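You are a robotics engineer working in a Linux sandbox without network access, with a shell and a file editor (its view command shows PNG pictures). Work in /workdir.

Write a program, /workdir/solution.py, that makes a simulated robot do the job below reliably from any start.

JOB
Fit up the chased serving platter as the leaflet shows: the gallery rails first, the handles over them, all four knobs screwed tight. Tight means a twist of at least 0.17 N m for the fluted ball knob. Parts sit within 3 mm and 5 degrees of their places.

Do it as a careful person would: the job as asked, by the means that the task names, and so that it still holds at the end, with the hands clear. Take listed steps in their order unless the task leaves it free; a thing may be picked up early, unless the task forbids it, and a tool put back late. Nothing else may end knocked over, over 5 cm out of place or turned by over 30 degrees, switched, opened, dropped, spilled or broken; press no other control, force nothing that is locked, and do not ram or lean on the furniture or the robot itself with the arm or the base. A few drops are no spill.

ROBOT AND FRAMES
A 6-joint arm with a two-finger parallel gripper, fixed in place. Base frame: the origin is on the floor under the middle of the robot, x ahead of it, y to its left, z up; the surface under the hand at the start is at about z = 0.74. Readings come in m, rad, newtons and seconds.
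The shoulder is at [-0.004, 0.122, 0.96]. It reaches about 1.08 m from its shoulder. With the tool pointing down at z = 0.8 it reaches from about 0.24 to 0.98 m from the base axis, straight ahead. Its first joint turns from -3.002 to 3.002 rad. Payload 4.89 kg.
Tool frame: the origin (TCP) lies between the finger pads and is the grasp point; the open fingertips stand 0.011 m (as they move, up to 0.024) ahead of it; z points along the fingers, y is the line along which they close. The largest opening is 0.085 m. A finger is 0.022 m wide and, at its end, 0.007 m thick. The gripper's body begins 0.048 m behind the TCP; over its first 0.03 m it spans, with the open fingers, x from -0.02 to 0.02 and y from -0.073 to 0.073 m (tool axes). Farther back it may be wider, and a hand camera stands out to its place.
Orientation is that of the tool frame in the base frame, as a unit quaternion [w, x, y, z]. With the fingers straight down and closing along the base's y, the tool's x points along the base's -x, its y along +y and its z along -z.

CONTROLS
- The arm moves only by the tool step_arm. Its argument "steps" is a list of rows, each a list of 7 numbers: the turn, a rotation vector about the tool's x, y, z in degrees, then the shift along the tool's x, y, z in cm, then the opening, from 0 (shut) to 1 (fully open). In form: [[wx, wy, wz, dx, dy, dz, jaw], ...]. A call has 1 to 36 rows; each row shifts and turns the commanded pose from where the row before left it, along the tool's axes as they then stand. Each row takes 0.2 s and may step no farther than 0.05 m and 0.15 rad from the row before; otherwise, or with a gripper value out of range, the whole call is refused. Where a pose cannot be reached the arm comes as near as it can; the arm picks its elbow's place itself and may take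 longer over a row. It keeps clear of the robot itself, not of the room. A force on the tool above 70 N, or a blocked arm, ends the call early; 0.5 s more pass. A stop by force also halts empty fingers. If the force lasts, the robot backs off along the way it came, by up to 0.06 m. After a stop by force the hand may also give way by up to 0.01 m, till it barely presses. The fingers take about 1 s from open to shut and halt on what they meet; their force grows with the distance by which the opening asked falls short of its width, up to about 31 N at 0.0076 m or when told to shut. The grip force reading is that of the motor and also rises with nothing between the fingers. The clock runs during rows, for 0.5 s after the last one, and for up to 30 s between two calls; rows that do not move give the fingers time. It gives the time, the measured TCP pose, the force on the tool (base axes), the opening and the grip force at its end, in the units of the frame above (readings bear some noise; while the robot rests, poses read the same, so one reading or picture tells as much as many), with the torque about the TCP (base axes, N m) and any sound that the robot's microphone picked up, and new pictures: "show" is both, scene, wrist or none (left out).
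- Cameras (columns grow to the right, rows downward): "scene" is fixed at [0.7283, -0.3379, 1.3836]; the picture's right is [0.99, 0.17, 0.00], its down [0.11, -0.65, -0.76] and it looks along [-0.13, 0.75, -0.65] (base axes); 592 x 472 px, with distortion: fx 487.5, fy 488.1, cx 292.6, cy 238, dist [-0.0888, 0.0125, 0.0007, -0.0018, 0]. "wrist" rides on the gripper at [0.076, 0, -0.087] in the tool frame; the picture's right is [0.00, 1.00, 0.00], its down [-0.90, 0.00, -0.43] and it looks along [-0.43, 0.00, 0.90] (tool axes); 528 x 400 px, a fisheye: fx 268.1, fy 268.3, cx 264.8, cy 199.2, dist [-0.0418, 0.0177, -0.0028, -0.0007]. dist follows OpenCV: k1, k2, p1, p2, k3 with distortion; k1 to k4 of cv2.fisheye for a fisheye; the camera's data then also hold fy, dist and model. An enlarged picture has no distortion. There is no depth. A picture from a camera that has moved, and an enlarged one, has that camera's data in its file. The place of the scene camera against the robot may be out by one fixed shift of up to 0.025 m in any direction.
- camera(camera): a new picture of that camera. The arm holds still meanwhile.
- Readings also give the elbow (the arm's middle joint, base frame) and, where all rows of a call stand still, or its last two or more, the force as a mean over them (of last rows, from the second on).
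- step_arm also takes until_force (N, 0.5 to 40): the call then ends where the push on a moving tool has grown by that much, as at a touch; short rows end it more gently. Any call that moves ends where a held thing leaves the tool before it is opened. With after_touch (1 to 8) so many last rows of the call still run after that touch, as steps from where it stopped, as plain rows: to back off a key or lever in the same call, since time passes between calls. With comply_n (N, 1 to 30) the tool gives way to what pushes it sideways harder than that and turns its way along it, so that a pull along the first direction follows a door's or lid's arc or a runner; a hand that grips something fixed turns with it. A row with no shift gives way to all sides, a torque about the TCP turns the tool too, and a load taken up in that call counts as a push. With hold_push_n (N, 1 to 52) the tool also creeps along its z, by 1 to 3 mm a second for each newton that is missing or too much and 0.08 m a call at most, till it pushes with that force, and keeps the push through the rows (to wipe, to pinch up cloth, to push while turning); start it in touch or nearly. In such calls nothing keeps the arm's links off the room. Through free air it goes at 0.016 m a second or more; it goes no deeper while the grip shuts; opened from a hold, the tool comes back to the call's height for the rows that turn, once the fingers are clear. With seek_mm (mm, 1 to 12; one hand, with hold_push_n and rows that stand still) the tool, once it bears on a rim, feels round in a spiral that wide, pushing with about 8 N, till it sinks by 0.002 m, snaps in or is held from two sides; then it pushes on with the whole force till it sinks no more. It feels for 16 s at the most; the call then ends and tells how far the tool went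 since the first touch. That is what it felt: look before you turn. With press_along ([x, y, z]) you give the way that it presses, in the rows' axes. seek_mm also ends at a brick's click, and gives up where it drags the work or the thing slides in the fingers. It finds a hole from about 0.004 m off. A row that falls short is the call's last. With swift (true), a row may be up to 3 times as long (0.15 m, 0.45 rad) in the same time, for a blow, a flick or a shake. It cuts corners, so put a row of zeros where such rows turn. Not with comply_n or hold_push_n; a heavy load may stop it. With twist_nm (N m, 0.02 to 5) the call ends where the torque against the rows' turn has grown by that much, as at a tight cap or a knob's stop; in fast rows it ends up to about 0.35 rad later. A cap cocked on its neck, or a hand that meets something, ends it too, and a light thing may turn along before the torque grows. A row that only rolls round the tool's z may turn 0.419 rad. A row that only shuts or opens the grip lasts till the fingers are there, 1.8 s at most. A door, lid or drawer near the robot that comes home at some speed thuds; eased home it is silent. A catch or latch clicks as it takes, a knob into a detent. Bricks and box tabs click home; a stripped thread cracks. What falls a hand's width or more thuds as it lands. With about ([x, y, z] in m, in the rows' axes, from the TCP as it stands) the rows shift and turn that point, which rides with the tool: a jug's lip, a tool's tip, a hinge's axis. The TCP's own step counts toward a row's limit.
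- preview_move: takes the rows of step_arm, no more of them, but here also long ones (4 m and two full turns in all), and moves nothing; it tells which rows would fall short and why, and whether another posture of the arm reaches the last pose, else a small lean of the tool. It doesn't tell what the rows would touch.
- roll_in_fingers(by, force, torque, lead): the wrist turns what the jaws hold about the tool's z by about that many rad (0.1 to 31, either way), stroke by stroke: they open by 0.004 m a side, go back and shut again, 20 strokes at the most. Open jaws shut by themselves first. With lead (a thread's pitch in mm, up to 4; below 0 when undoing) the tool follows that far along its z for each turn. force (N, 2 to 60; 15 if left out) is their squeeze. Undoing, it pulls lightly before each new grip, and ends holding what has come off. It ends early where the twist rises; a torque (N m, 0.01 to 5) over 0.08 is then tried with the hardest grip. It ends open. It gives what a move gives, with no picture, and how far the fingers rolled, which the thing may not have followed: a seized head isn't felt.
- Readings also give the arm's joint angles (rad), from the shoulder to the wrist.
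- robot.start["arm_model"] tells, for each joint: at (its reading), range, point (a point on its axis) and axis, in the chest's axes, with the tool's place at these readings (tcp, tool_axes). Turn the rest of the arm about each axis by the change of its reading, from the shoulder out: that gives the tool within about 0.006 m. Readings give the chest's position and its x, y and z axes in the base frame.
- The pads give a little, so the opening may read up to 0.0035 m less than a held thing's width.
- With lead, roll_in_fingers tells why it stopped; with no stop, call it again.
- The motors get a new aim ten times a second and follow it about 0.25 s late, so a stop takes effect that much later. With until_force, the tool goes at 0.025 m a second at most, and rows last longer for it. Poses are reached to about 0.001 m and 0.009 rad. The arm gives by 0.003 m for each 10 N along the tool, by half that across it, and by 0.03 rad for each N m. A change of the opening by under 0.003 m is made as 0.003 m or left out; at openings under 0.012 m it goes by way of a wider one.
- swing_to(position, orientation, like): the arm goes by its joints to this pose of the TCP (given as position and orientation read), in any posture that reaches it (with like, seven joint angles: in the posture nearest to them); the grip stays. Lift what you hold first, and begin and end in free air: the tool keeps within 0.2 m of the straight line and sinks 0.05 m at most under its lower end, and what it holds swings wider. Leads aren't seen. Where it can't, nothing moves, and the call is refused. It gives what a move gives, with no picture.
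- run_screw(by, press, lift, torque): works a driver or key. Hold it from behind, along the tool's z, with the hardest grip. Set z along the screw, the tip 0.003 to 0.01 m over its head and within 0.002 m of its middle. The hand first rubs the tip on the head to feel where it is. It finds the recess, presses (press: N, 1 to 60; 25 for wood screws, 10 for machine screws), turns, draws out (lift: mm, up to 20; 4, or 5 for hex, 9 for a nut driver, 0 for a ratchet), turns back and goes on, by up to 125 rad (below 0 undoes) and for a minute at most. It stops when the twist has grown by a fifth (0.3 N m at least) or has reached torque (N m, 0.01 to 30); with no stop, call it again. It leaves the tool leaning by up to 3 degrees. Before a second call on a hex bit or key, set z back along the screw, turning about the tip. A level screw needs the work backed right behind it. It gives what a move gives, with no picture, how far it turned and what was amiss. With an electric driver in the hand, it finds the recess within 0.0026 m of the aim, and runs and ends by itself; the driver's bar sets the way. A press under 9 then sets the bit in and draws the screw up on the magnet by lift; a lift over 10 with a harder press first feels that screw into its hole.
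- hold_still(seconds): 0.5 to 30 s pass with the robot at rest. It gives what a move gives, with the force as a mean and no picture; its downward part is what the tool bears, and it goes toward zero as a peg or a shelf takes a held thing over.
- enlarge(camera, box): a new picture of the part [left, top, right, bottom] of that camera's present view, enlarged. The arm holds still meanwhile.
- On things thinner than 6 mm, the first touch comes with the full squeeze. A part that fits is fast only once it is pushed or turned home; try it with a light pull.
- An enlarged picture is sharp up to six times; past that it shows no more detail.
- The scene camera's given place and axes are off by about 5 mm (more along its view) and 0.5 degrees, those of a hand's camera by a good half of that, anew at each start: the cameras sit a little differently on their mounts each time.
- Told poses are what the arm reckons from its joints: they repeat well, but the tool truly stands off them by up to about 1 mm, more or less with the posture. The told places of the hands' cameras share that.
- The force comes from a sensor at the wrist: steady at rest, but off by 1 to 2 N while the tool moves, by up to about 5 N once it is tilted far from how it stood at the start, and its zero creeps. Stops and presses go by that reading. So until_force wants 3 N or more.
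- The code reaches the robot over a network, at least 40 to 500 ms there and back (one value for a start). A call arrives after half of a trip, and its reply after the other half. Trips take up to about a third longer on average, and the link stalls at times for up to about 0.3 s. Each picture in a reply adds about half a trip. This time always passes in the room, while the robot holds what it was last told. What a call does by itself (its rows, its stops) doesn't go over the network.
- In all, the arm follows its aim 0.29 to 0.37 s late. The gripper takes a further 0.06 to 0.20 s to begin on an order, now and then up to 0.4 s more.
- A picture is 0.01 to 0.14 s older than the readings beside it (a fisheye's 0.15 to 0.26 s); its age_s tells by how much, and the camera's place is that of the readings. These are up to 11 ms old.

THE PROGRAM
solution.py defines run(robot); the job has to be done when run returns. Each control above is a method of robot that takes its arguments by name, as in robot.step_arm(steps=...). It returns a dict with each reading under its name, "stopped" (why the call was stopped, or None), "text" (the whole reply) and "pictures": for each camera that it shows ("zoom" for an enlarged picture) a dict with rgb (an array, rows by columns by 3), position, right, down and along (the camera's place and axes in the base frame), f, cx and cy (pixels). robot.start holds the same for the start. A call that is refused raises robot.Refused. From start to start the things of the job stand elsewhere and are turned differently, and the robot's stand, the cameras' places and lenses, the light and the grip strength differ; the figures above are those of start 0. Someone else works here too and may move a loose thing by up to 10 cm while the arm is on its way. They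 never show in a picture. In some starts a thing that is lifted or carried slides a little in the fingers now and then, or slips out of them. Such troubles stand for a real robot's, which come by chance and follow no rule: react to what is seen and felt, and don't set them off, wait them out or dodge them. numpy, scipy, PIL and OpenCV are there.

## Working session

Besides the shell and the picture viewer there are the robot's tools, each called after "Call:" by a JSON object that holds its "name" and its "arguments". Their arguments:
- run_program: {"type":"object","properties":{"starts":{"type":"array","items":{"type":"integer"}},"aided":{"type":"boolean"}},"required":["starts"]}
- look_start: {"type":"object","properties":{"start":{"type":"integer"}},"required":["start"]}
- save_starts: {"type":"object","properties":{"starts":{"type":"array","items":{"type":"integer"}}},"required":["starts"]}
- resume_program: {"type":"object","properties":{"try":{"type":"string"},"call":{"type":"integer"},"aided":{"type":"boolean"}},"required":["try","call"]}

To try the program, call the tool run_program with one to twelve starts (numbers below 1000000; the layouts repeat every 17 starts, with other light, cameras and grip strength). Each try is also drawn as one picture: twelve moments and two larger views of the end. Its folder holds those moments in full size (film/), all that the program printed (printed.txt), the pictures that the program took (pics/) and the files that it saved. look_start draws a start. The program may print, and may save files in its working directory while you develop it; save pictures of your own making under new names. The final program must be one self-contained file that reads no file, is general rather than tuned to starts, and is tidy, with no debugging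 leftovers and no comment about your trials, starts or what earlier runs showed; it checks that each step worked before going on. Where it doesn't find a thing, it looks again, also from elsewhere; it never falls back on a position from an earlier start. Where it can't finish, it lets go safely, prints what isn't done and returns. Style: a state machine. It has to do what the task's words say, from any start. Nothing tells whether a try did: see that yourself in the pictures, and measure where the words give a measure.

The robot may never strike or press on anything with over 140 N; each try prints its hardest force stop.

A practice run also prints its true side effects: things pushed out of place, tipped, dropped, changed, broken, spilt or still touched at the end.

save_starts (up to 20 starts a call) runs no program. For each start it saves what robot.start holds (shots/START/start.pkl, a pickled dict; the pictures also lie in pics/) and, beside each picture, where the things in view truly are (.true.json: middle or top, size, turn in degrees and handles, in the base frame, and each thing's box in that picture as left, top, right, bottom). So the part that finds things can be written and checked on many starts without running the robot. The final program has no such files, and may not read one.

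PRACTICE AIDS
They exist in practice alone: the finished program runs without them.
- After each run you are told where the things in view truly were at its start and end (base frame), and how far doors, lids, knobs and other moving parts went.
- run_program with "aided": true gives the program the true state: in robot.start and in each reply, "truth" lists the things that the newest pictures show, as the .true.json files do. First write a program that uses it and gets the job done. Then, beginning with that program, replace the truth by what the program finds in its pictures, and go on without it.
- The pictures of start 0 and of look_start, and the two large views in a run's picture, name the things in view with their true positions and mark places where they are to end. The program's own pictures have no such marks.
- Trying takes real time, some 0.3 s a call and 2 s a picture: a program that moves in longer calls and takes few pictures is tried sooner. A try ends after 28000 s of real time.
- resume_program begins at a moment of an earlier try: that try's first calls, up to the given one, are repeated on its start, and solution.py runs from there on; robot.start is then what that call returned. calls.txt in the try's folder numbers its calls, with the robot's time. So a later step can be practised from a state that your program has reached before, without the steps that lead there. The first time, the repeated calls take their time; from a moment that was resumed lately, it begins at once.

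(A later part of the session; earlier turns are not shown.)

```bash
cd /workdir && ls -la . src runs tmp | head -120 && cat src/10_base.py
```

```text
.:
total 84
drwxr-xr-x  8 agent agent 4096 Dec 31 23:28 .
drwxr-xr-x 22 root  root  4096 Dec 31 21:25 ..
-rw-r--r--  1 agent agent  979 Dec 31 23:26 dev.py
-rw-r--r--  1 agent agent 1948 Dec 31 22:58 head0.py
-rw-r--r--  1 agent agent 2697 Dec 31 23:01 head1.py
-rw-r--r--  1 agent agent 4554 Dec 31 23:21 head2.py
-rw-r--r--  1 agent agent  108 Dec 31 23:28 load.py
-rw-r--r--  1 agent agent  912 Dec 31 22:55 mont.py
drwxr-xr-x  2 agent agent 4096 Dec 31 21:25 pics
drwxr-xr-x 21 agent agent 4096 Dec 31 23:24 runs
drwxr-xr-x 19 agent agent 4096 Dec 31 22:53 shots
-rw-r--r--  1 agent agent 6793 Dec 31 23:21 solution.py
drwxr-xr-x  2 agent agent 4096 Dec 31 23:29 src
drwxr-xr-x  3 agent agent 4096 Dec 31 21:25 start0
-rw-r--r--  1 agent agent 1198 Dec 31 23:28 t1.py
-rw-r--r--  1 agent agent 1137 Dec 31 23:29 t2.py
drwxr-xr-x  2 agent agent 4096 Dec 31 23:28 tmp
-rw-r--r--  1 agent agent  490 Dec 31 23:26 vis0.py

runs:
total 84
drwxr-xr-x 21 agent agent 4096 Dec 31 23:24 .
drwxr-xr-x  8 agent agent 4096 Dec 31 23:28 ..
drwxr-xr-x  3 agent agent 4096 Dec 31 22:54 002_start8
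drwxr-xr-x  4 agent agent 4096 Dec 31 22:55 003_start8
drwxr-xr-x  4 agent agent 4096 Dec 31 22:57 004_start10
drwxr-xr-x  4 agent agent 4096 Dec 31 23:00 005_start0
drwxr-xr-x  4 agent agent 4096 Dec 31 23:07 006_start3
drwxr-xr-x  4 agent agent 4096 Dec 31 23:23 007_start17
drwxr-xr-x  4 agent agent 4096 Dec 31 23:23 007_start27
drwxr-xr-x  4 agent agent 4096 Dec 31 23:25 008_start18
drwxr-xr-x  4 agent agent 4096 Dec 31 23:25 008_start19
drwxr-xr-x  4 agent agent 4096 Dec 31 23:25 008_start20
drwxr-xr-x  4 agent agent 4096 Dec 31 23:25 008_start21
drwxr-xr-x  4 agent agent 4096 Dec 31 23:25 008_start22
drwxr-xr-x  4 agent agent 4096 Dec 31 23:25 008_start23
drwxr-xr-x  4 agent agent 4096 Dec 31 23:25 008_start24
drwxr-xr-x  4 agent agent 4096 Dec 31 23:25 008_start25
drwxr-xr-x  4 agent agent 4096 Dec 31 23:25 008_start28
drwxr-xr-x  4 agent agent 4096 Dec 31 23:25 008_start29
drwxr-xr-x  4 agent agent 4096 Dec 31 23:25 008_start30
drwxr-xr-x  4 agent agent 4096 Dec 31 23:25 008_start31

src:
total 28
drwxr-xr-x 2 agent agent 4096 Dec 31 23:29 .
drwxr-xr-x 8 agent agent 4096 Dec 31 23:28 ..
-rw-r--r-- 1 agent agent 3072 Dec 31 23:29 10_base.py
-rw-r--r-- 1 agent agent 9853 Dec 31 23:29 30_fine.py
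-rw-r--r-- 1 agent agent 3073 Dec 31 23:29 35_knob.py

tmp:
total 17072
drwxr-xr-x 2 agent agent    4096 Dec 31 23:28 .
drwxr-xr-x 8 agent agent    4096 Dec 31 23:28 ..
-rw-r--r-- 1 agent agent 2281457 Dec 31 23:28 a.png
-rw-r--r-- 1 agent agent   12328 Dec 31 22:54 all.txt
-rw-r--r-- 1 agent agent 2332250 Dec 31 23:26 b.png
-rw-r--r-- 1 agent agent    4616 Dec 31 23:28 cal.pkl
-rw-r--r-- 1 agent agent 3884494 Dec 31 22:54 scene0.png
-rw-r--r-- 1 agent agent 3391461 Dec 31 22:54 scene1.png
-rw-r--r-- 1 agent agent 2958385 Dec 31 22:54 wrist0.png
-rw-r--r-- 1 agent agent 2591827 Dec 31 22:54 wrist1.png
"""Fit up the serving platter: two gallery rails, two handles over them, four knobs screwed tight.

The hand camera finds and measures everything; the scene camera only tells where the felt board is.
The job is run by a state machine (class Job) that checks each step before it goes on.
All lengths are in metres, all angles in radians, all places in the base frame.
"""
from dataclasses import dataclass, field

import cv2
import numpy as np
from scipy.ndimage import map_coordinates, maximum_filter
from scipy.optimize import least_squares, minimize
from scipy.spatial.transform import Rotation

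# ---------------------------------------------------------------- the kit

TABLE_Z = 0.74
BOARD_SIZE = np.array([0.76, 0.30])
BOARD_THICK = 0.010
PLATE_SIZE = np.array([0.28, 0.18])
STUDS = np.array([[1, 1, 0], [-1, 1, 0], [-1, -1, 0], [1, -1, 0]]) * [0.122, 0.072, 0]
STUD_HEIGHT = 0.035             # from the plate's top to a stud's tip
STUD_RADIUS = 0.003
TIP_RADIUS = 0.002              # the flat end of a stud
HOLE_RADIUS = 0.0036            # the hole of an eye, seen from above
SINK_RADIUS = 0.0046            # the same hole from below, where it is countersunk
KNOB_RADIUS = 0.0125
KNOB_MIDDLE = 0.0118            # above its foot
KNOB_PROFILE = np.array([[9.0, 0.0], [11.9, 4.3], [12.3, 13.0], [11.0, 18.0], [7.0, 22.0], [2.5, 23.5]]) / 1000

UP = np.array([0.0, 0.0, 1.0])


# ---------------------------------------------------------------- geometry

def unit(v):
    return v / np.linalg.norm(v, axis=-1, keepdims=True)


def wrap(angle, period=2 * np.pi):
    return (angle + period / 2) % period - period / 2


def heading(yaw):
    return np.array([np.cos(yaw), np.sin(yaw), 0.0])


def bearing(v):
    return float(np.arctan2(v[1], v[0]))


def turn(rotvec):
    return Rotation.from_rotvec(rotvec).as_matrix()


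def rotvec_of(matrix):
    return Rotation.from_matrix(matrix).as_rotvec()


def angle_between(a, b):
    return float(np.arccos(np.clip(unit(a) @ unit(b), -1, 1)))


def frame(x, z):
    """Axes (as columns) with the given z, and x as near to the given one as that allows."""
    z = unit(np.asarray(z, float))
    x = unit(x - z * (x @ z))
    return np.column_stack([x, np.cross(z, x), z])


def tool_axes(yaw, lean=0.0):
    """Fingers down, the camera behind them as seen along yaw; lean swings the fingertips ahead."""
    return frame(-heading(yaw), heading(yaw) * np.sin(lean) - UP * np.cos(lean))


@dataclass
class Pose:
    p: np.ndarray
    R: np.ndarray

    def __mul__(self, other):
        return Pose(self.at(other.p), self.R @ other.R)

    def at(self, local):
        return self.p + np.asarray(local) @ self.R.T

    def local(self, points):
        return (np.asarray(points) - self.p) @ self.R

    def inverse(self):
        return Pose(-self.p @ self.R, self.R.T)

    def shifted(self, by):
        return Pose(self.p + by, self.R)

    def nudged(self, six):
        """Shifted by six[:3] and turned by six[3:], both in the pose's own axes."""
        return self * Pose(np.asarray(six[:3], float), turn(six[3:]))
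```

```bash
cd /workdir && cat src/30_fine.py src/35_knob.py
```

```text
# ---------------------------------------------------------------- pictures

CAMERA = Pose(np.array([0.0764, 0.0, -0.087]),
              np.array([[0, 1, 0], [-0.90283, 0, -0.43], [-0.43, 0, 0.90283]]).T)


@dataclass
class View:
    """An enlarged picture of the hand camera, with the tool's pose and the camera's place on the tool."""
    rgb: np.ndarray
    f: float
    centre: np.ndarray
    tool: Pose
    mount: Pose

    @staticmethod
    def of(picture, mount):
        told = Pose(np.array(picture["position"], float), frame(np.array(picture["right"]), picture["along"]))
        return View(picture["rgb"], picture["f"], np.array([picture["cx"], picture["cy"]]),
                    told * CAMERA.inverse(), mount)

    @property
    def camera(self):
        return self.tool * self.mount

    def project(self, points, mount=None):
        local = (self.tool * (mount or self.mount)).local(points)
        return local[..., :2] / np.maximum(local[..., 2:], 1e-6) * self.f + self.centre

    def ray(self, pixel):
        return unit(self.camera.R @ np.append((pixel - self.centre) / self.f, 1))

    def onto(self, pixel, point, normal=UP):
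        """Where the pixel's ray meets the plane through point."""
        origin, ray = self.camera.p, self.ray(pixel)
        return origin + ray * ((point - origin) @ normal) / (ray @ normal)

    def holds(self, points, margin=0):
        pixels = self.project(points)
        size = np.array(self.rgb.shape[1::-1])
        return np.all((pixels >= margin) & (pixels <= size - 1 - margin), axis=-1)

    def sample(self, points):
        """Colours at a 2-D array of points."""
        pixels = self.project(points).astype(np.float32)
        return cv2.remap(self.rgb.astype(np.float32), pixels[..., 0], pixels[..., 1], cv2.INTER_LINEAR,
                         borderMode=cv2.BORDER_REPLICATE)


class Patch:
    """A view laid flat on a plane, with the directions of its edges."""

    def __init__(self, view, plane, half, step, blur=1.0, hue=0.0, crisp=0.0):
        self.view, self.plane, self.step = view, plane, step
        self.n = int(round(half / step))
        ticks = np.arange(-self.n, self.n + 1) * step
        x, y = np.meshgrid(ticks, ticks)
        self.points = plane.at(np.dstack([x, y, 0 * x]))
        self.seen = view.holds(self.points, 2)
        self.rgb = view.sample(self.points)
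        pixel = np.linalg.norm(plane.p - view.camera.p) / view.f
        smooth = np.log(cv2.GaussianBlur(self.rgb, (0, 0), blur * max(0.8, pixel / step)) + 12)
        smooth += hue * (smooth - smooth.mean(-1, keepdims=True))
        gx = cv2.Sobel(smooth, -1, 1, 0) * self.seen[..., None]
        gy = cv2.Sobel(smooth, -1, 0, 1) * self.seen[..., None]
        slope = (gx + 1j * gy).astype(np.complex64)
        power = (np.abs(slope) ** 2).mean(-1)
        faint = 2.0 * np.median(power[self.seen]) + 1e-6 if self.seen.any() else 1.0
        faint = faint + crisp * cv2.GaussianBlur(power, (0, 0), 4.0)
        self.lines = (slope ** 2).mean(-1) / (power + faint)        # edge directions, either way round
        self.rises = slope.mean(-1) / np.sqrt(power + faint)        # which way it gets brighter

    def flatten(self, points):
        """Where points show in the patch, as complex numbers in pixels from its middle."""
        eye, local = self.plane.local(self.view.camera.p), self.plane.local(points)
        flat = eye + (local - eye) * (eye[2] / (eye[2] - local[..., 2:]))
        return (flat[..., 0] + 1j * flat[..., 1]) / self.step

    def match(self, outline, reach, bright=0):
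        """How well a closed or open line of points fits the edges, for each shift up to reach.

        bright is +1 if the left of the line has to be the brighter side, -1 the darker, 0 either.
        """
        flat = self.flatten(outline)
        normals = 1j * np.gradient(flat)
        normals /= np.abs(normals) + 1e-9
        r = int(reach / self.step)
        image = self.rises if bright else self.lines
        weights = bright * np.conj(normals) if bright else np.conj(normals) ** 2
        pad = max(0, r + int(np.abs(flat).max()) + 2 - self.n)
        image = np.pad(image, pad) if pad else image
        total = np.zeros((2 * r + 1, 2 * r + 1), np.complex64)
        for spot, weight in zip(flat, weights.astype(np.complex64)):
            col, row = (int(round(c)) + self.n + pad - r for c in (spot.real, spot.imag))
            total += weight * image[row:row + 2 * r + 1, col:col + 2 * r + 1]
        return total.real / len(flat)

    def fit(self, outline):
        """How well a line of points fits the edges just where it is."""
        flat = self.flatten(outline)
        normals = 1j * np.gradient(flat)
        edges = map_coordinates(self.lines, [flat.imag + self.n, flat.real + self.n], order=1)
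        return float(np.mean((edges * np.conj(normals / (np.abs(normals) + 1e-9)) ** 2).real))

    def peaks(self, scores, count=1, apart=0.005, least=-1.0):
        """The best places of a map from match, as (score, point)."""
        top = maximum_filter(scores, size=2 * int(apart / self.step) + 1)
        rows, cols = np.nonzero((scores >= top) & (scores > least))
        r = len(scores) // 2
        return [(float(scores[rows[k], cols[k]]), self.plane.at(np.array([cols[k] - r, rows[k] - r, 0]) * self.step))
                for k in np.argsort(-scores[rows, cols])[:count]]


def circle(plane, radius, count=40, start=0.0, span=2 * np.pi, below=0.0):
    angles = start + (np.arange(count) + 0.5) / count * span
    return plane.at(np.column_stack([radius * np.cos(angles), radius * np.sin(angles), 0 * angles - below]))


def stroke(a, b, count=12):
    return a + (b - a) * np.linspace(0, 1, count)[:, None]


def sharpen_circle(view, plane, radius, bright, slack):
    """Fit a circle to the edge that runs within slack of a rough one. Gives its middle and radius."""
    angles = np.arange(72) * np.pi / 36
    spokes = np.column_stack([np.cos(angles), np.sin(angles), 0 * angles])
    offsets = np.linspace(-2 * slack, 2 * slack, 65)
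    grey = view.sample(plane.at(spokes[:, None] * (radius + offsets)[None, :, None])).mean(-1)
    slope = -bright * np.gradient(cv2.GaussianBlur(grey, (0, 1), 2.0), axis=1)
    slope = np.maximum(slope, 0) * np.exp(-(offsets / (1.5 * slack)) ** 4)
    found = offsets[slope.argmax(1)]
    trust = np.minimum(1, slope.max(1) / (np.median(slope.max(1)) + 1e-6))
    terms = np.column_stack([spokes[:, :2], np.ones(len(angles))])
    fit = least_squares(lambda x: trust * (terms @ x - found) / slack, np.zeros(3), loss="cauchy", f_scale=0.15,
                        x_scale=slack).x
    return plane.at([fit[0], fit[1], 0]), radius + fit[2]


@dataclass
class Sighting:
    """A feature's pixel in a view, and how well it matched."""
    view: View
    pixel: np.ndarray
    score: float
    note: float = 0.0


def find_stud(view, guess, axis, reach):
    """The middle of a stud's flat tip, or None."""
    plane = Pose(guess, frame(view.camera.p - guess + 1e-4 * view.camera.R[:, 0], axis))
    patch = Patch(view, plane, reach + 0.008, 0.00016)
    scores = 0.55 * patch.match(circle(plane, TIP_RADIUS), reach, bright=1)
    scores += 0.25 * patch.match(circle(plane, STUD_RADIUS, 24, np.pi / 2, np.pi, 0.0012), reach)
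    for side in (-STUD_RADIUS, STUD_RADIUS):
        scores += 0.1 * patch.match(stroke(plane.at([0, side, -0.0015]), plane.at([0, side, -0.008]), 6), reach)
    score, point = patch.peaks(scores)[0]
    if score < 0.5 or not view.holds(point, 8):
        return None
    point, _ = sharpen_circle(view, Pose(point, plane.R), TIP_RADIUS, 1, 0.0004)
    return Sighting(view, view.project(point), score)


def find_eye(view, guess, axis, rim, reach):
    """The middle of an eye's top face, or None. Its note is above 0 where the hole is countersunk."""
    plane = Pose(guess, frame(view.camera.R[:, 0], axis))
    patch = Patch(view, plane, reach + rim + 0.002, 0.00025)
    best = (-1.0, None, None)
    for scale in (0.94, 1.0, 1.06):
        outer = patch.match(circle(plane, rim * scale, 56), reach)
        holes = [patch.match(circle(plane, radius * scale), reach) for radius in (HOLE_RADIUS, SINK_RADIUS)]
        score, point = patch.peaks((outer + np.maximum(*holes)) / 2)[0]
        best = max(best, (score, point, scale), key=lambda b: b[0])
    score, point, scale = best
    if score < 0.55 or not view.holds(point, 8):
        return None
    close = Patch(view, Pose(point, plane.R), 0.007, 0.00012)
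    sunk = close.match(circle(close.plane, SINK_RADIUS * scale), 0.0003).max()
    if sunk < 0.55:
        point, radius = sharpen_circle(view, close.plane, HOLE_RADIUS * scale, -1, 0.0006)
    return Sighting(view, view.project(point), score, sunk - 0.55)


def fit_pose(start, model, sightings, stiffness=None, mount=None):
    """The pose that puts the model's points on their sightings, given as (index, Sighting).

    stiffness holds the pose near start: how far each of its six ways is expected to be off.
    With mount, the camera's place on the tool is fitted too. Gives pose, mount and the largest miss.
    """
    spread = np.array([0.05] * 3 + [0.5] * 3 if stiffness is None else stiffness, float)
    if mount:
        spread = np.append(spread, [0.003] * 3 + [0.006] * 3)

    def misses(x):
        pose, fitted = start.nudged(x[:6] * spread[:6]), mount.nudged(x[6:] * spread[6:]) if mount else None
        return np.array([(s.view.project(pose.at(model[k]), fitted) - s.pixel)
                         * np.linalg.norm(pose.at(model[k]) - s.view.camera.p) / s.view.f for k, s in sightings])

    x = least_squares(lambda x: np.append(misses(x) / 0.0003, x), np.zeros(len(spread)), loss="soft_l1").x
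    return (start.nudged(x[:6] * spread[:6]), mount.nudged(x[6:] * spread[6:]) if mount else None,
            np.linalg.norm(misses(x), axis=1).max())

def knob_outline(middle, axis, eye, count=72):
    """The outline of a knob as seen from eye."""
    sides = frame(np.cross(middle - eye, [0.6, 0.8, 0.01]), middle - eye)
    ways = circle(Pose(np.zeros(3), sides), 1.0, 96)
    along = ways @ axis
    across = ways - along[:, None] * axis
    radii, heights = KNOB_PROFILE[:, 0], KNOB_PROFILE[:, 1] - KNOB_MIDDLE
    ring = np.argmax(np.outer(along, heights) + np.outer(np.linalg.norm(across, axis=1), radii), axis=1)
    corners = heights[ring, None] * axis + radii[ring, None] * unit(across + 1e-9)
    corners = np.vstack([corners, corners[:1]])
    run = np.append(0, np.cumsum(np.linalg.norm(np.diff(corners @ sides[:, :2], axis=0), axis=1)))
    stops = np.arange(count) * run[-1] / count
    return middle + np.column_stack([np.interp(stops, run, c) for c in corners.T])


def meet(origins, rays, guess):
    """The point nearest to all rays; along a lone ray, the one nearest to guess."""
    across = [np.eye(3) - np.outer(ray, ray) for ray in rays]
    return np.linalg.solve(sum(across) + 1e-5 * np.eye(3), sum(a @ o for a, o in zip(across, origins)) + 1e-5 * guess)


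def knob_patch(view, middle, reach, step):
    plane = Pose(middle, frame(view.camera.R[:, 0], view.camera.p - middle))
    return Patch(view, plane, reach + 0.017, step, hue=HUE, crisp=CRISP)

HUE=2.0; CRISP=0.7
def find_knob(views, guess, reach):
    """A knob's middle, its axis (foot to top) and the match, from two or more views of it."""
    axes = [UP] + [heading(yaw) * np.sin(tilt) + UP * np.cos(tilt)
                   for tilt, count in ((0.3, 6), (0.65, 10), (1.05, 14), (1.5, 24), (1.9, 14))
                   for yaw in np.arange(count) * 2 * np.pi / count]
    middle, origins = guess, [view.camera.p for view in views]
    for reach, step in ((reach, 0.0005), (0.002, 0.00025)):
        patches = [knob_patch(view, middle, reach, step) for view in views]
        trials = [[patch.peaks(patch.match(knob_outline(middle, axis, patch.view.camera.p), reach))[0]
                   for patch in patches] for axis in axes]
        ranks = np.argsort([-sum(score for score, _ in trial) for trial in trials])
        places = [meet(origins, [unit(point - o) for (_, point), o in zip(trials[k], origins)], middle) for k in ranks[:3]]
        middle = places[0]
    patches = [knob_patch(view, middle, 0.002, 0.00016) for view in views]

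    def refine(start):
        def pose(x):
            return start.nudged([*x[:3] * 0.0004, *x[3:] * 0.08, 0])

        def misfit(x):
            knob = pose(x)
            return -np.mean([patch.fit(knob_outline(knob.p, knob.R[:, 2], patch.view.camera.p)) for patch in patches])

        best = minimize(misfit, np.zeros(5), method="Nelder-Mead",
                        options={"initial_simplex": np.vstack([np.zeros(5), np.eye(5)]), "xatol": 0.05, "maxfev": 250})
        return pose(best.x).p, pose(best.x).R[:, 2], -best.fun

    return max((refine(Pose(place, frame(np.array([0.6, 0.8, 0.01]), axes[k]))) for k, place in zip(ranks, places)),
               key=lambda found: found[2])
```

```bash
cd /workdir && cat head2.py dev.py load.py mont.py; cat solution.py | tail -120
```

```text
import numpy as np, pickle, cv2
from scipy.spatial.transform import Rotation as Rot
np.set_printoptions(precision=4,suppress=True,linewidth=200)
def rot(q): return Rot.from_quat([q[1],q[2],q[3],q[0]]).as_matrix()
def down(yaw, pitch=0.0, roll=0.0):
    return Rot.from_euler('z',yaw).as_matrix() @ np.diag([-1.,1,-1]) @ Rot.from_euler('yx',[pitch,roll]).as_matrix()
def wrap(a,per=2*np.pi): return (a+per/2)%per-per/2
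def proj(p,X):
    d=np.array(X)-p['position']; x,y,z=d@p['right'],d@p['down'],d@p['along']
    if p.get('model')=='fisheye':
        r=np.hypot(x,y); th=np.arctan2(r,z); k=p['dist']; td=th*(1+k[0]*th**2+k[1]*th**4+k[2]*th**6+k[3]*th**8)
        return np.array([p['f']*td*x/r+p['cx'],p['fy']*td*y/r+p['cy']])
    x/=z;y/=z;r2=x*x+y*y;k=p['dist'];s=1+k[0]*r2+k[1]*r2*r2
    return np.array([p['f']*x*s+p['cx'],p['f']*y*s+p['cy']])
class Arm:
    def __init__(s, robot):
        s.r=robot; s.last=robot.start
        s.p=np.array(robot.start['position']); s.R=rot(robot.start['orientation']); s.jaw=robot.start['width']/0.085
        s.jaw=min(1,s.jaw); s.scene=robot.start['pictures'].get('scene')
    def sync(s,r):
        s.last=r; s.p=np.array(r['position']); s.R=rot(r['orientation'])
    def go(s,p=None,R=None,jaw=None,step=0.04,tag='',**kw):
        if jaw is not None: s.jaw=jaw
        p=np.array(s.p if p is None else p,float); R=s.R if R is None else R
        rv=Rot.from_matrix(s.R.T@R).as_rotvec()
        n=int(max(1,np.ceil(np.linalg.norm(p-s.p)/step),np.ceil(np.linalg.norm(rv)/0.13)))
        rows=[]; Rc=s.R
        for i in range(n):
            rows.append([*np.degrees(rv/n),*(Rc.T@(p-s.p)/n*100),s.jaw])
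            Rc=Rc@Rot.from_rotvec(rv/n).as_matrix()
        for k in range(0,n,36):
            r=s.last=s.r.step_arm(steps=[[float(v) for v in r] for r in rows[k:k+36]],**kw)
            if r['stopped']: break
        s.p=p; s.R=R
        e=np.array(r['position'])-p
        if tag or r['stopped'] or np.linalg.norm(e)>0.003: print(tag,np.round(p,4), (e*1000).round(1), r['stopped'], np.degrees(Rot.from_matrix(R.T@rot(r['orientation'])).as_rotvec()).round(2),'F',r['ft_force'],'M',r['moment'],'w',r['width'],r['finger_force'])
        if r['stopped'] or np.linalg.norm(e)>0.005: s.sync(r)
        return r
    def up(s,z): return s.go([s.p[0],s.p[1],z])
    def grip(s,w,tag='grip'):
        return s.go(jaw=w/0.085,tag=tag)
    def zoom(s,X,half=44,cam='wrist'):
        w=s.r.camera(camera='wrist')['pictures']['wrist'] if cam=='wrist' else s.scene
        u,v=proj(w,X); H,W=w['rgb'].shape[:2]
        u=np.clip(u,half,W-half); v=np.clip(v,half,H-half)
        return s.r.enlarge(camera=cam,box=[int(u-half),int(v-half),int(u+half),int(v+half)])
CAM_T=np.array([0.0764,0,-0.087]); CAM_R=np.array([[0,1,0],[-0.9028,0,-0.43],[-0.43,0,0.9028]]).T
def board_pose(p):
    xs=np.arange(-0.2,1.3,0.005); ys=np.arange(-1.2,1.2,0.005); X,Y=np.meshgrid(xs,ys)
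    d=np.stack([X,Y,0*X+0.75],-1)-p['position']; x,y,z=d@p['right'],d@p['down'],d@p['along']
    x=x/z;y=y/z;r2=x*x+y*y;k=p['dist'];s=1+k[0]*r2+k[1]*r2*r2
    u=np.where((z>0)&(r2<1.2),p['f']*x*s+p['cx'],-9); v=p['f']*y*s+p['cy']
    im=cv2.remap(cv2.GaussianBlur(p['rgb'],(0,0),1),u.astype('f4'),v.astype('f4'),cv2.INTER_LINEAR).astype('f4')
    m=((im[...,1]>im[...,0]*1.03+1)&(im[...,1]>im[...,2]*1.03+1)&(np.hypot(X,Y)<1.2)).astype('u1')
    m=cv2.morphologyEx(m,cv2.MORPH_OPEN,np.ones((3,3)))
    n,lab,st,_=cv2.connectedComponentsWithStats(cv2.dilate(m,np.ones((45,45))))
    best=max(range(1,n),key=lambda i:(m*(lab==i)).sum())
    pts=np.stack([X,Y],-1)[(lab==best)&(m>0)]
    c,(w,h),a=cv2.minAreaRect(pts.astype('f4')); a=np.radians(a+(90 if w<h else 0))
    b=np.arctan2(c[1],c[0]); n=b+wrap(a+np.pi/2-b,np.pi)
    return np.array([c[0],c[1],0.75]),n,(w,h)
class Eye:
    def __init__(s,a): s.a=a; s.K={k:v for k,v in a.r.start['pictures']['wrist'].items() if k!='rgb'}; s.log=[]; s.truth={}
    def now(s):
        R=s.a.R@CAM_R
        return dict(s.K,position=s.a.p+s.a.R@CAM_T,right=R[:,0],down=R[:,1],along=R[:,2])
    def box(s,box,tag):
        r=s.a.r.enlarge(camera='wrist',box=[int(b) for b in box]); z=r['pictures']['zoom']; s.log.append((tag,z))
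        for t in r.get('truth') or []: s.truth[(t['name'],tuple(t['centre']))]=t
        return z
    def zoom(s,X,half,tag):
        u,v=proj(s.now(),X); u=np.clip(u,half,528-half); v=np.clip(v,half,400-half)
        return s.box([u-half,v-half,u+half,v+half],tag)
    def stand(s,cam,R,z=None):
        s.a.go(np.array(cam)-R@CAM_T,R); s.a.r.step_arm(steps=[[0,0,0,0,0,0,s.a.jaw]])
import pickle, json, numpy as np, cv2, glob, os
from mont import mont
np.set_printoptions(precision=4,suppress=True,linewidth=200)
def loadpic(path):
    d=json.load(open(path[:-4]+'.json'))
    for k in ('position','right','down','along','dist'):
        if k in d: d[k]=np.array(d[k],float)
    d['rgb']=cv2.imread(path)[:,:,::-1].copy()
    return d
def start(i): return pickle.load(open(f'shots/{i}/start.pkl','rb'))
def truth(i):
    out={}
    for c in ('scene','wrist'):
        for t in json.load(open(f'shots/{i}/pics/000_{c}.true.json'))['things']: out[(t['name'],tuple(t['centre']))]=t
    return list(out.values())
def save(name,rgb): cv2.imwrite(name,np.clip(rgb,0,255).astype(np.uint8)[:,:,::-1] if rgb.ndim==3 else np.clip(rgb,0,255).astype(np.uint8))
def datasets(pat='runs/00[78]_*/data.pkl'):
    for f in sorted(glob.glob(pat),key=lambda f:int(f.split('start')[1].split('/')[0])):
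        yield int(f.split('start')[1].split('/')[0]),pickle.load(open(f,'rb'))
import glob
from dev import *
exec(''.join(open(f).read() for f in sorted(glob.glob('/workdir/src/*.py'))))
import sys, cv2, numpy as np
def mont(files, out, cols=3, scale=1.0, labels=None):
    ims=[cv2.imread(f) if isinstance(f,str) else f for f in files]
    if scale!=1: ims=[cv2.resize(i,None,fx=scale,fy=scale,interpolation=cv2.INTER_AREA if scale<1 else cv2.INTER_CUBIC) for i in ims]
    h=max(i.shape[0] for i in ims); w=max(i.shape[1] for i in ims)
    rows=(len(ims)+cols-1)//cols
    M=np.zeros((rows*h,cols*w,3),np.uint8)
    for k,im in enumerate(ims):
        im=im.copy()
        if im.ndim==2: im=cv2.cvtColor(im,cv2.COLOR_GRAY2BGR)
        lab=labels[k] if labels else (files[k].split('/')[-1][:-4] if isinstance(files[k],str) else str(k))
        cv2.putText(im,lab,(4,14),0,0.45,(0,255,255),1)
        M[(k//cols)*h:(k//cols)*h+im.shape[0],(k%cols)*w:(k%cols)*w+im.shape[1]]=im
    cv2.imwrite(out,M)
if __name__=='__main__':
    mont(sys.argv[4:], sys.argv[1], int(sys.argv[2]), float(sys.argv[3]))
import numpy as np, pickle, cv2
from scipy.spatial.transform import Rotation as Rot
np.set_printoptions(precision=4,suppress=True,linewidth=200)
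def rot(q): return Rot.from_quat([q[1],q[2],q[3],q[0]]).as_matrix()
def down(yaw, pitch=0.0, roll=0.0):
    return Rot.from_euler('z',yaw).as_matrix() @ np.diag([-1.,1,-1]) @ Rot.from_euler('yx',[pitch,roll]).as_matrix()
def wrap(a,per=2*np.pi): return (a+per/2)%per-per/2
def proj(p,X):
    d=np.array(X)-p['position']; x,y,z=d@p['right'],d@p['down'],d@p['along']
    if p.get('model')=='fisheye':
        r=np.hypot(x,y); th=np.arctan2(r,z); k=p['dist']; td=th*(1+k[0]*th**2+k[1]*th**4+k[2]*th**6+k[3]*th**8)
        return np.array([p['f']*td*x/r+p['cx'],p['fy']*td*y/r+p['cy']])
    x/=z;y/=z;r2=x*x+y*y;k=p['dist'];s=1+k[0]*r2+k[1]*r2*r2
    return np.array([p['f']*x*s+p['cx'],p['f']*y*s+p['cy']])
class Arm:
    def __init__(s, robot):
        s.r=robot; s.last=robot.start
        s.p=np.array(robot.start['position']); s.R=rot(robot.start['orientation']); s.jaw=robot.start['width']/0.085
        s.jaw=min(1,s.jaw); s.scene=robot.start['pictures'].get('scene')
    def sync(s,r):
        s.last=r; s.p=np.array(r['position']); s.R=rot(r['orientation'])
    def go(s,p=None,R=None,jaw=None,step=0.04,tag='',**kw):
        if jaw is not None: s.jaw=jaw
        p=np.array(s.p if p is None else p,float); R=s.R if R is None else R
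        rv=Rot.from_matrix(s.R.T@R).as_rotvec()
        n=int(max(1,np.ceil(np.linalg.norm(p-s.p)/step),np.ceil(np.linalg.norm(rv)/0.13)))
        rows=[]; Rc=s.R
        for i in range(n):
            rows.append([*np.degrees(rv/n),*(Rc.T@(p-s.p)/n*100),s.jaw])
            Rc=Rc@Rot.from_rotvec(rv/n).as_matrix()
        for k in range(0,n,36):
            r=s.last=s.r.step_arm(steps=[[float(v) for v in r] for r in rows[k:k+36]],**kw)
            if r['stopped']: break
        s.p=p; s.R=R
        e=np.array(r['position'])-p
        if tag or r['stopped'] or np.linalg.norm(e)>0.003: print(tag,np.round(p,4), (e*1000).round(1), r['stopped'], np.degrees(Rot.from_matrix(R.T@rot(r['orientation'])).as_rotvec()).round(2),'F',r['ft_force'],'M',r['moment'],'w',r['width'],r['finger_force'])
        if r['stopped'] or np.linalg.norm(e)>0.005: s.sync(r)
        return r
    def up(s,z): return s.go([s.p[0],s.p[1],z])
    def grip(s,w,tag='grip'):
        return s.go(jaw=w/0.085,tag=tag)
    def zoom(s,X,half=44,cam='wrist'):
        w=s.r.camera(camera='wrist')['pictures']['wrist'] if cam=='wrist' else s.scene
        u,v=proj(w,X); H,W=w['rgb'].shape[:2]
        u=np.clip(u,half,W-half); v=np.clip(v,half,H-half)
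        return s.r.enlarge(camera=cam,box=[int(u-half),int(v-half),int(u+half),int(v+half)])
CAM_T=np.array([0.0764,0,-0.087]); CAM_R=np.array([[0,1,0],[-0.9028,0,-0.43],[-0.43,0,0.9028]]).T
def board_pose(p):
    xs=np.arange(-0.2,1.3,0.005); ys=np.arange(-1.2,1.2,0.005); X,Y=np.meshgrid(xs,ys)
    d=np.stack([X,Y,0*X+0.75],-1)-p['position']; x,y,z=d@p['right'],d@p['down'],d@p['along']
    x=x/z;y=y/z;r2=x*x+y*y;k=p['dist'];s=1+k[0]*r2+k[1]*r2*r2
    u=np.where((z>0)&(r2<1.2),p['f']*x*s+p['cx'],-9); v=p['f']*y*s+p['cy']
    im=cv2.remap(cv2.GaussianBlur(p['rgb'],(0,0),1),u.astype('f4'),v.astype('f4'),cv2.INTER_LINEAR).astype('f4')
    m=((im[...,1]>im[...,0]*1.03+1)&(im[...,1]>im[...,2]*1.03+1)&(np.hypot(X,Y)<1.2)).astype('u1')
    m=cv2.morphologyEx(m,cv2.MORPH_OPEN,np.ones((3,3)))
    n,lab,st,_=cv2.connectedComponentsWithStats(cv2.dilate(m,np.ones((45,45))))
    best=max(range(1,n),key=lambda i:(m*(lab==i)).sum())
    pts=np.stack([X,Y],-1)[(lab==best)&(m>0)]
    c,(w,h),a=cv2.minAreaRect(pts.astype('f4')); a=np.radians(a+(90 if w<h else 0))
    b=np.arctan2(c[1],c[0]); n=b+wrap(a+np.pi/2-b,np.pi)
    return np.array([c[0],c[1],0.75]),n,(w,h)
class Eye:
    def __init__(s,a): s.a=a; s.K={k:v for k,v in a.r.start['pictures']['wrist'].items() if k!='rgb'}; s.log=[]; s.truth={}
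    def now(s):
        R=s.a.R@CAM_R
        return dict(s.K,position=s.a.p+s.a.R@CAM_T,right=R[:,0],down=R[:,1],along=R[:,2])
    def box(s,box,tag):
        r=s.a.r.enlarge(camera='wrist',box=[int(b) for b in box]); z=r['pictures']['zoom']; s.log.append((tag,z))
        for t in r.get('truth') or []: s.truth[(t['name'],tuple(t['centre']))]=t
        return z
    def zoom(s,X,half,tag):
        u,v=proj(s.now(),X); u=np.clip(u,half,528-half); v=np.clip(v,half,400-half)
        return s.box([u-half,v-half,u+half,v+half],tag)
    def stand(s,cam,R,z=None):
        s.a.go(np.array(cam)-R@CAM_T,R); s.a.r.step_arm(steps=[[0,0,0,0,0,0,s.a.jaw]])
def run(robot):
    a=Arm(robot); e=Eye(a)
    c,n,sz=board_pose(robot.start['pictures']['scene']); print(c,np.degrees(n),sz)
    t=np.array([np.cos(n),np.sin(n),0]); s=np.array([-t[1],t[0],0])
    for x in robot.start['truth']: e.truth[(x['name'],tuple(x['centre']))]=x
    a.up(1.0)
    side=1 if c[1]>0 else -1
    for k in (0.44,0.22,0,-0.22,-0.44):
        e.stand(c+s*side*k-t*0.01+[0,0,0.34],down(n-side*np.pi/2))
        e.box([44,0,284,240],('survey',k,0)); e.box([244,0,484,240],('survey',k,1))
    T=list(e.truth.values())
    def get(n): return [x for x in T if n in x['name']]
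    def near(y,p): 
        b=np.arctan2(p[1],p[0]); return b+wrap(y-b,np.pi)
    P=get('platter')[0]; py=np.radians(P['yaw']); u=np.array([np.cos(py),np.sin(py),0]); v=np.array([-u[1],u[0],0]); pc=np.array([*P['centre'][:2],0.795])
    studs=[pc+0.122*i*u+0.072*j*v for i,j in ((1,1),(-1,1),(-1,-1),(1,-1))]
    y=near(py+np.pi/2,pc)
    for i,(dy,pitch,h) in enumerate([(0,0,0.27),(np.pi/2,0.1,0.3),(np.pi,0,0.27),(-np.pi/2,0.1,0.3),(0,-0.3,0.25),(0,0.3,0.25)]):
        yy=n+wrap(y+dy-n)
        if i>=4: yy=y
        R=down(yy,pitch); look=R@np.array([-0.12,0,1]); a.go([a.p[0],a.p[1],max(a.p[2],0.97)])
        if abs(wrap(yy-np.arctan2(-a.R[1,0],-a.R[0,0])))>2 or i in (2,3,4): a.go(R=down(n))
        e.stand(pc-look/np.linalg.norm(look)*h,R)
        for k,X in enumerate(studs): e.zoom(X,44,('stud',i,k))
    a.go([a.p[0],a.p[1],0.97],down(n))
    for name,L,top,off in (('rail',0.122,0.009,0.028),('handle',0.072,-0.018,0)):
        for k,x in enumerate(get(name)):
            cc=np.array(x['centre'])+[0,0,top]; y=near(np.radians(x['yaw'])+(np.pi/2 if name=='handle' else 0),cc); d=np.array([np.cos(y),np.sin(y),0]); w=np.array([-d[1],d[0],0])
            for j in (-1,1):
                e.stand(cc-d*(off+0.076)+w*0.04*j+[0,0,0.23],down(y))
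                for m in (-1,1): e.zoom(cc+d*L*m,44,(name,k,j,m))
    for k,x in enumerate(get('knob')):
        cc=np.array(x['centre']); y=np.arctan2(cc[1],cc[0]); d=np.array([np.cos(y),np.sin(y),0])
        for j in (0,1):
            e.stand(cc-d*0.09*j+[0,0,0.19],down(y)); e.zoom(cc,44,('knob',k,j))
    a.up(1.0)
    pickle.dump(dict(log=e.log,truth=T,board=(c,n)),open('data.pkl','wb'))
```

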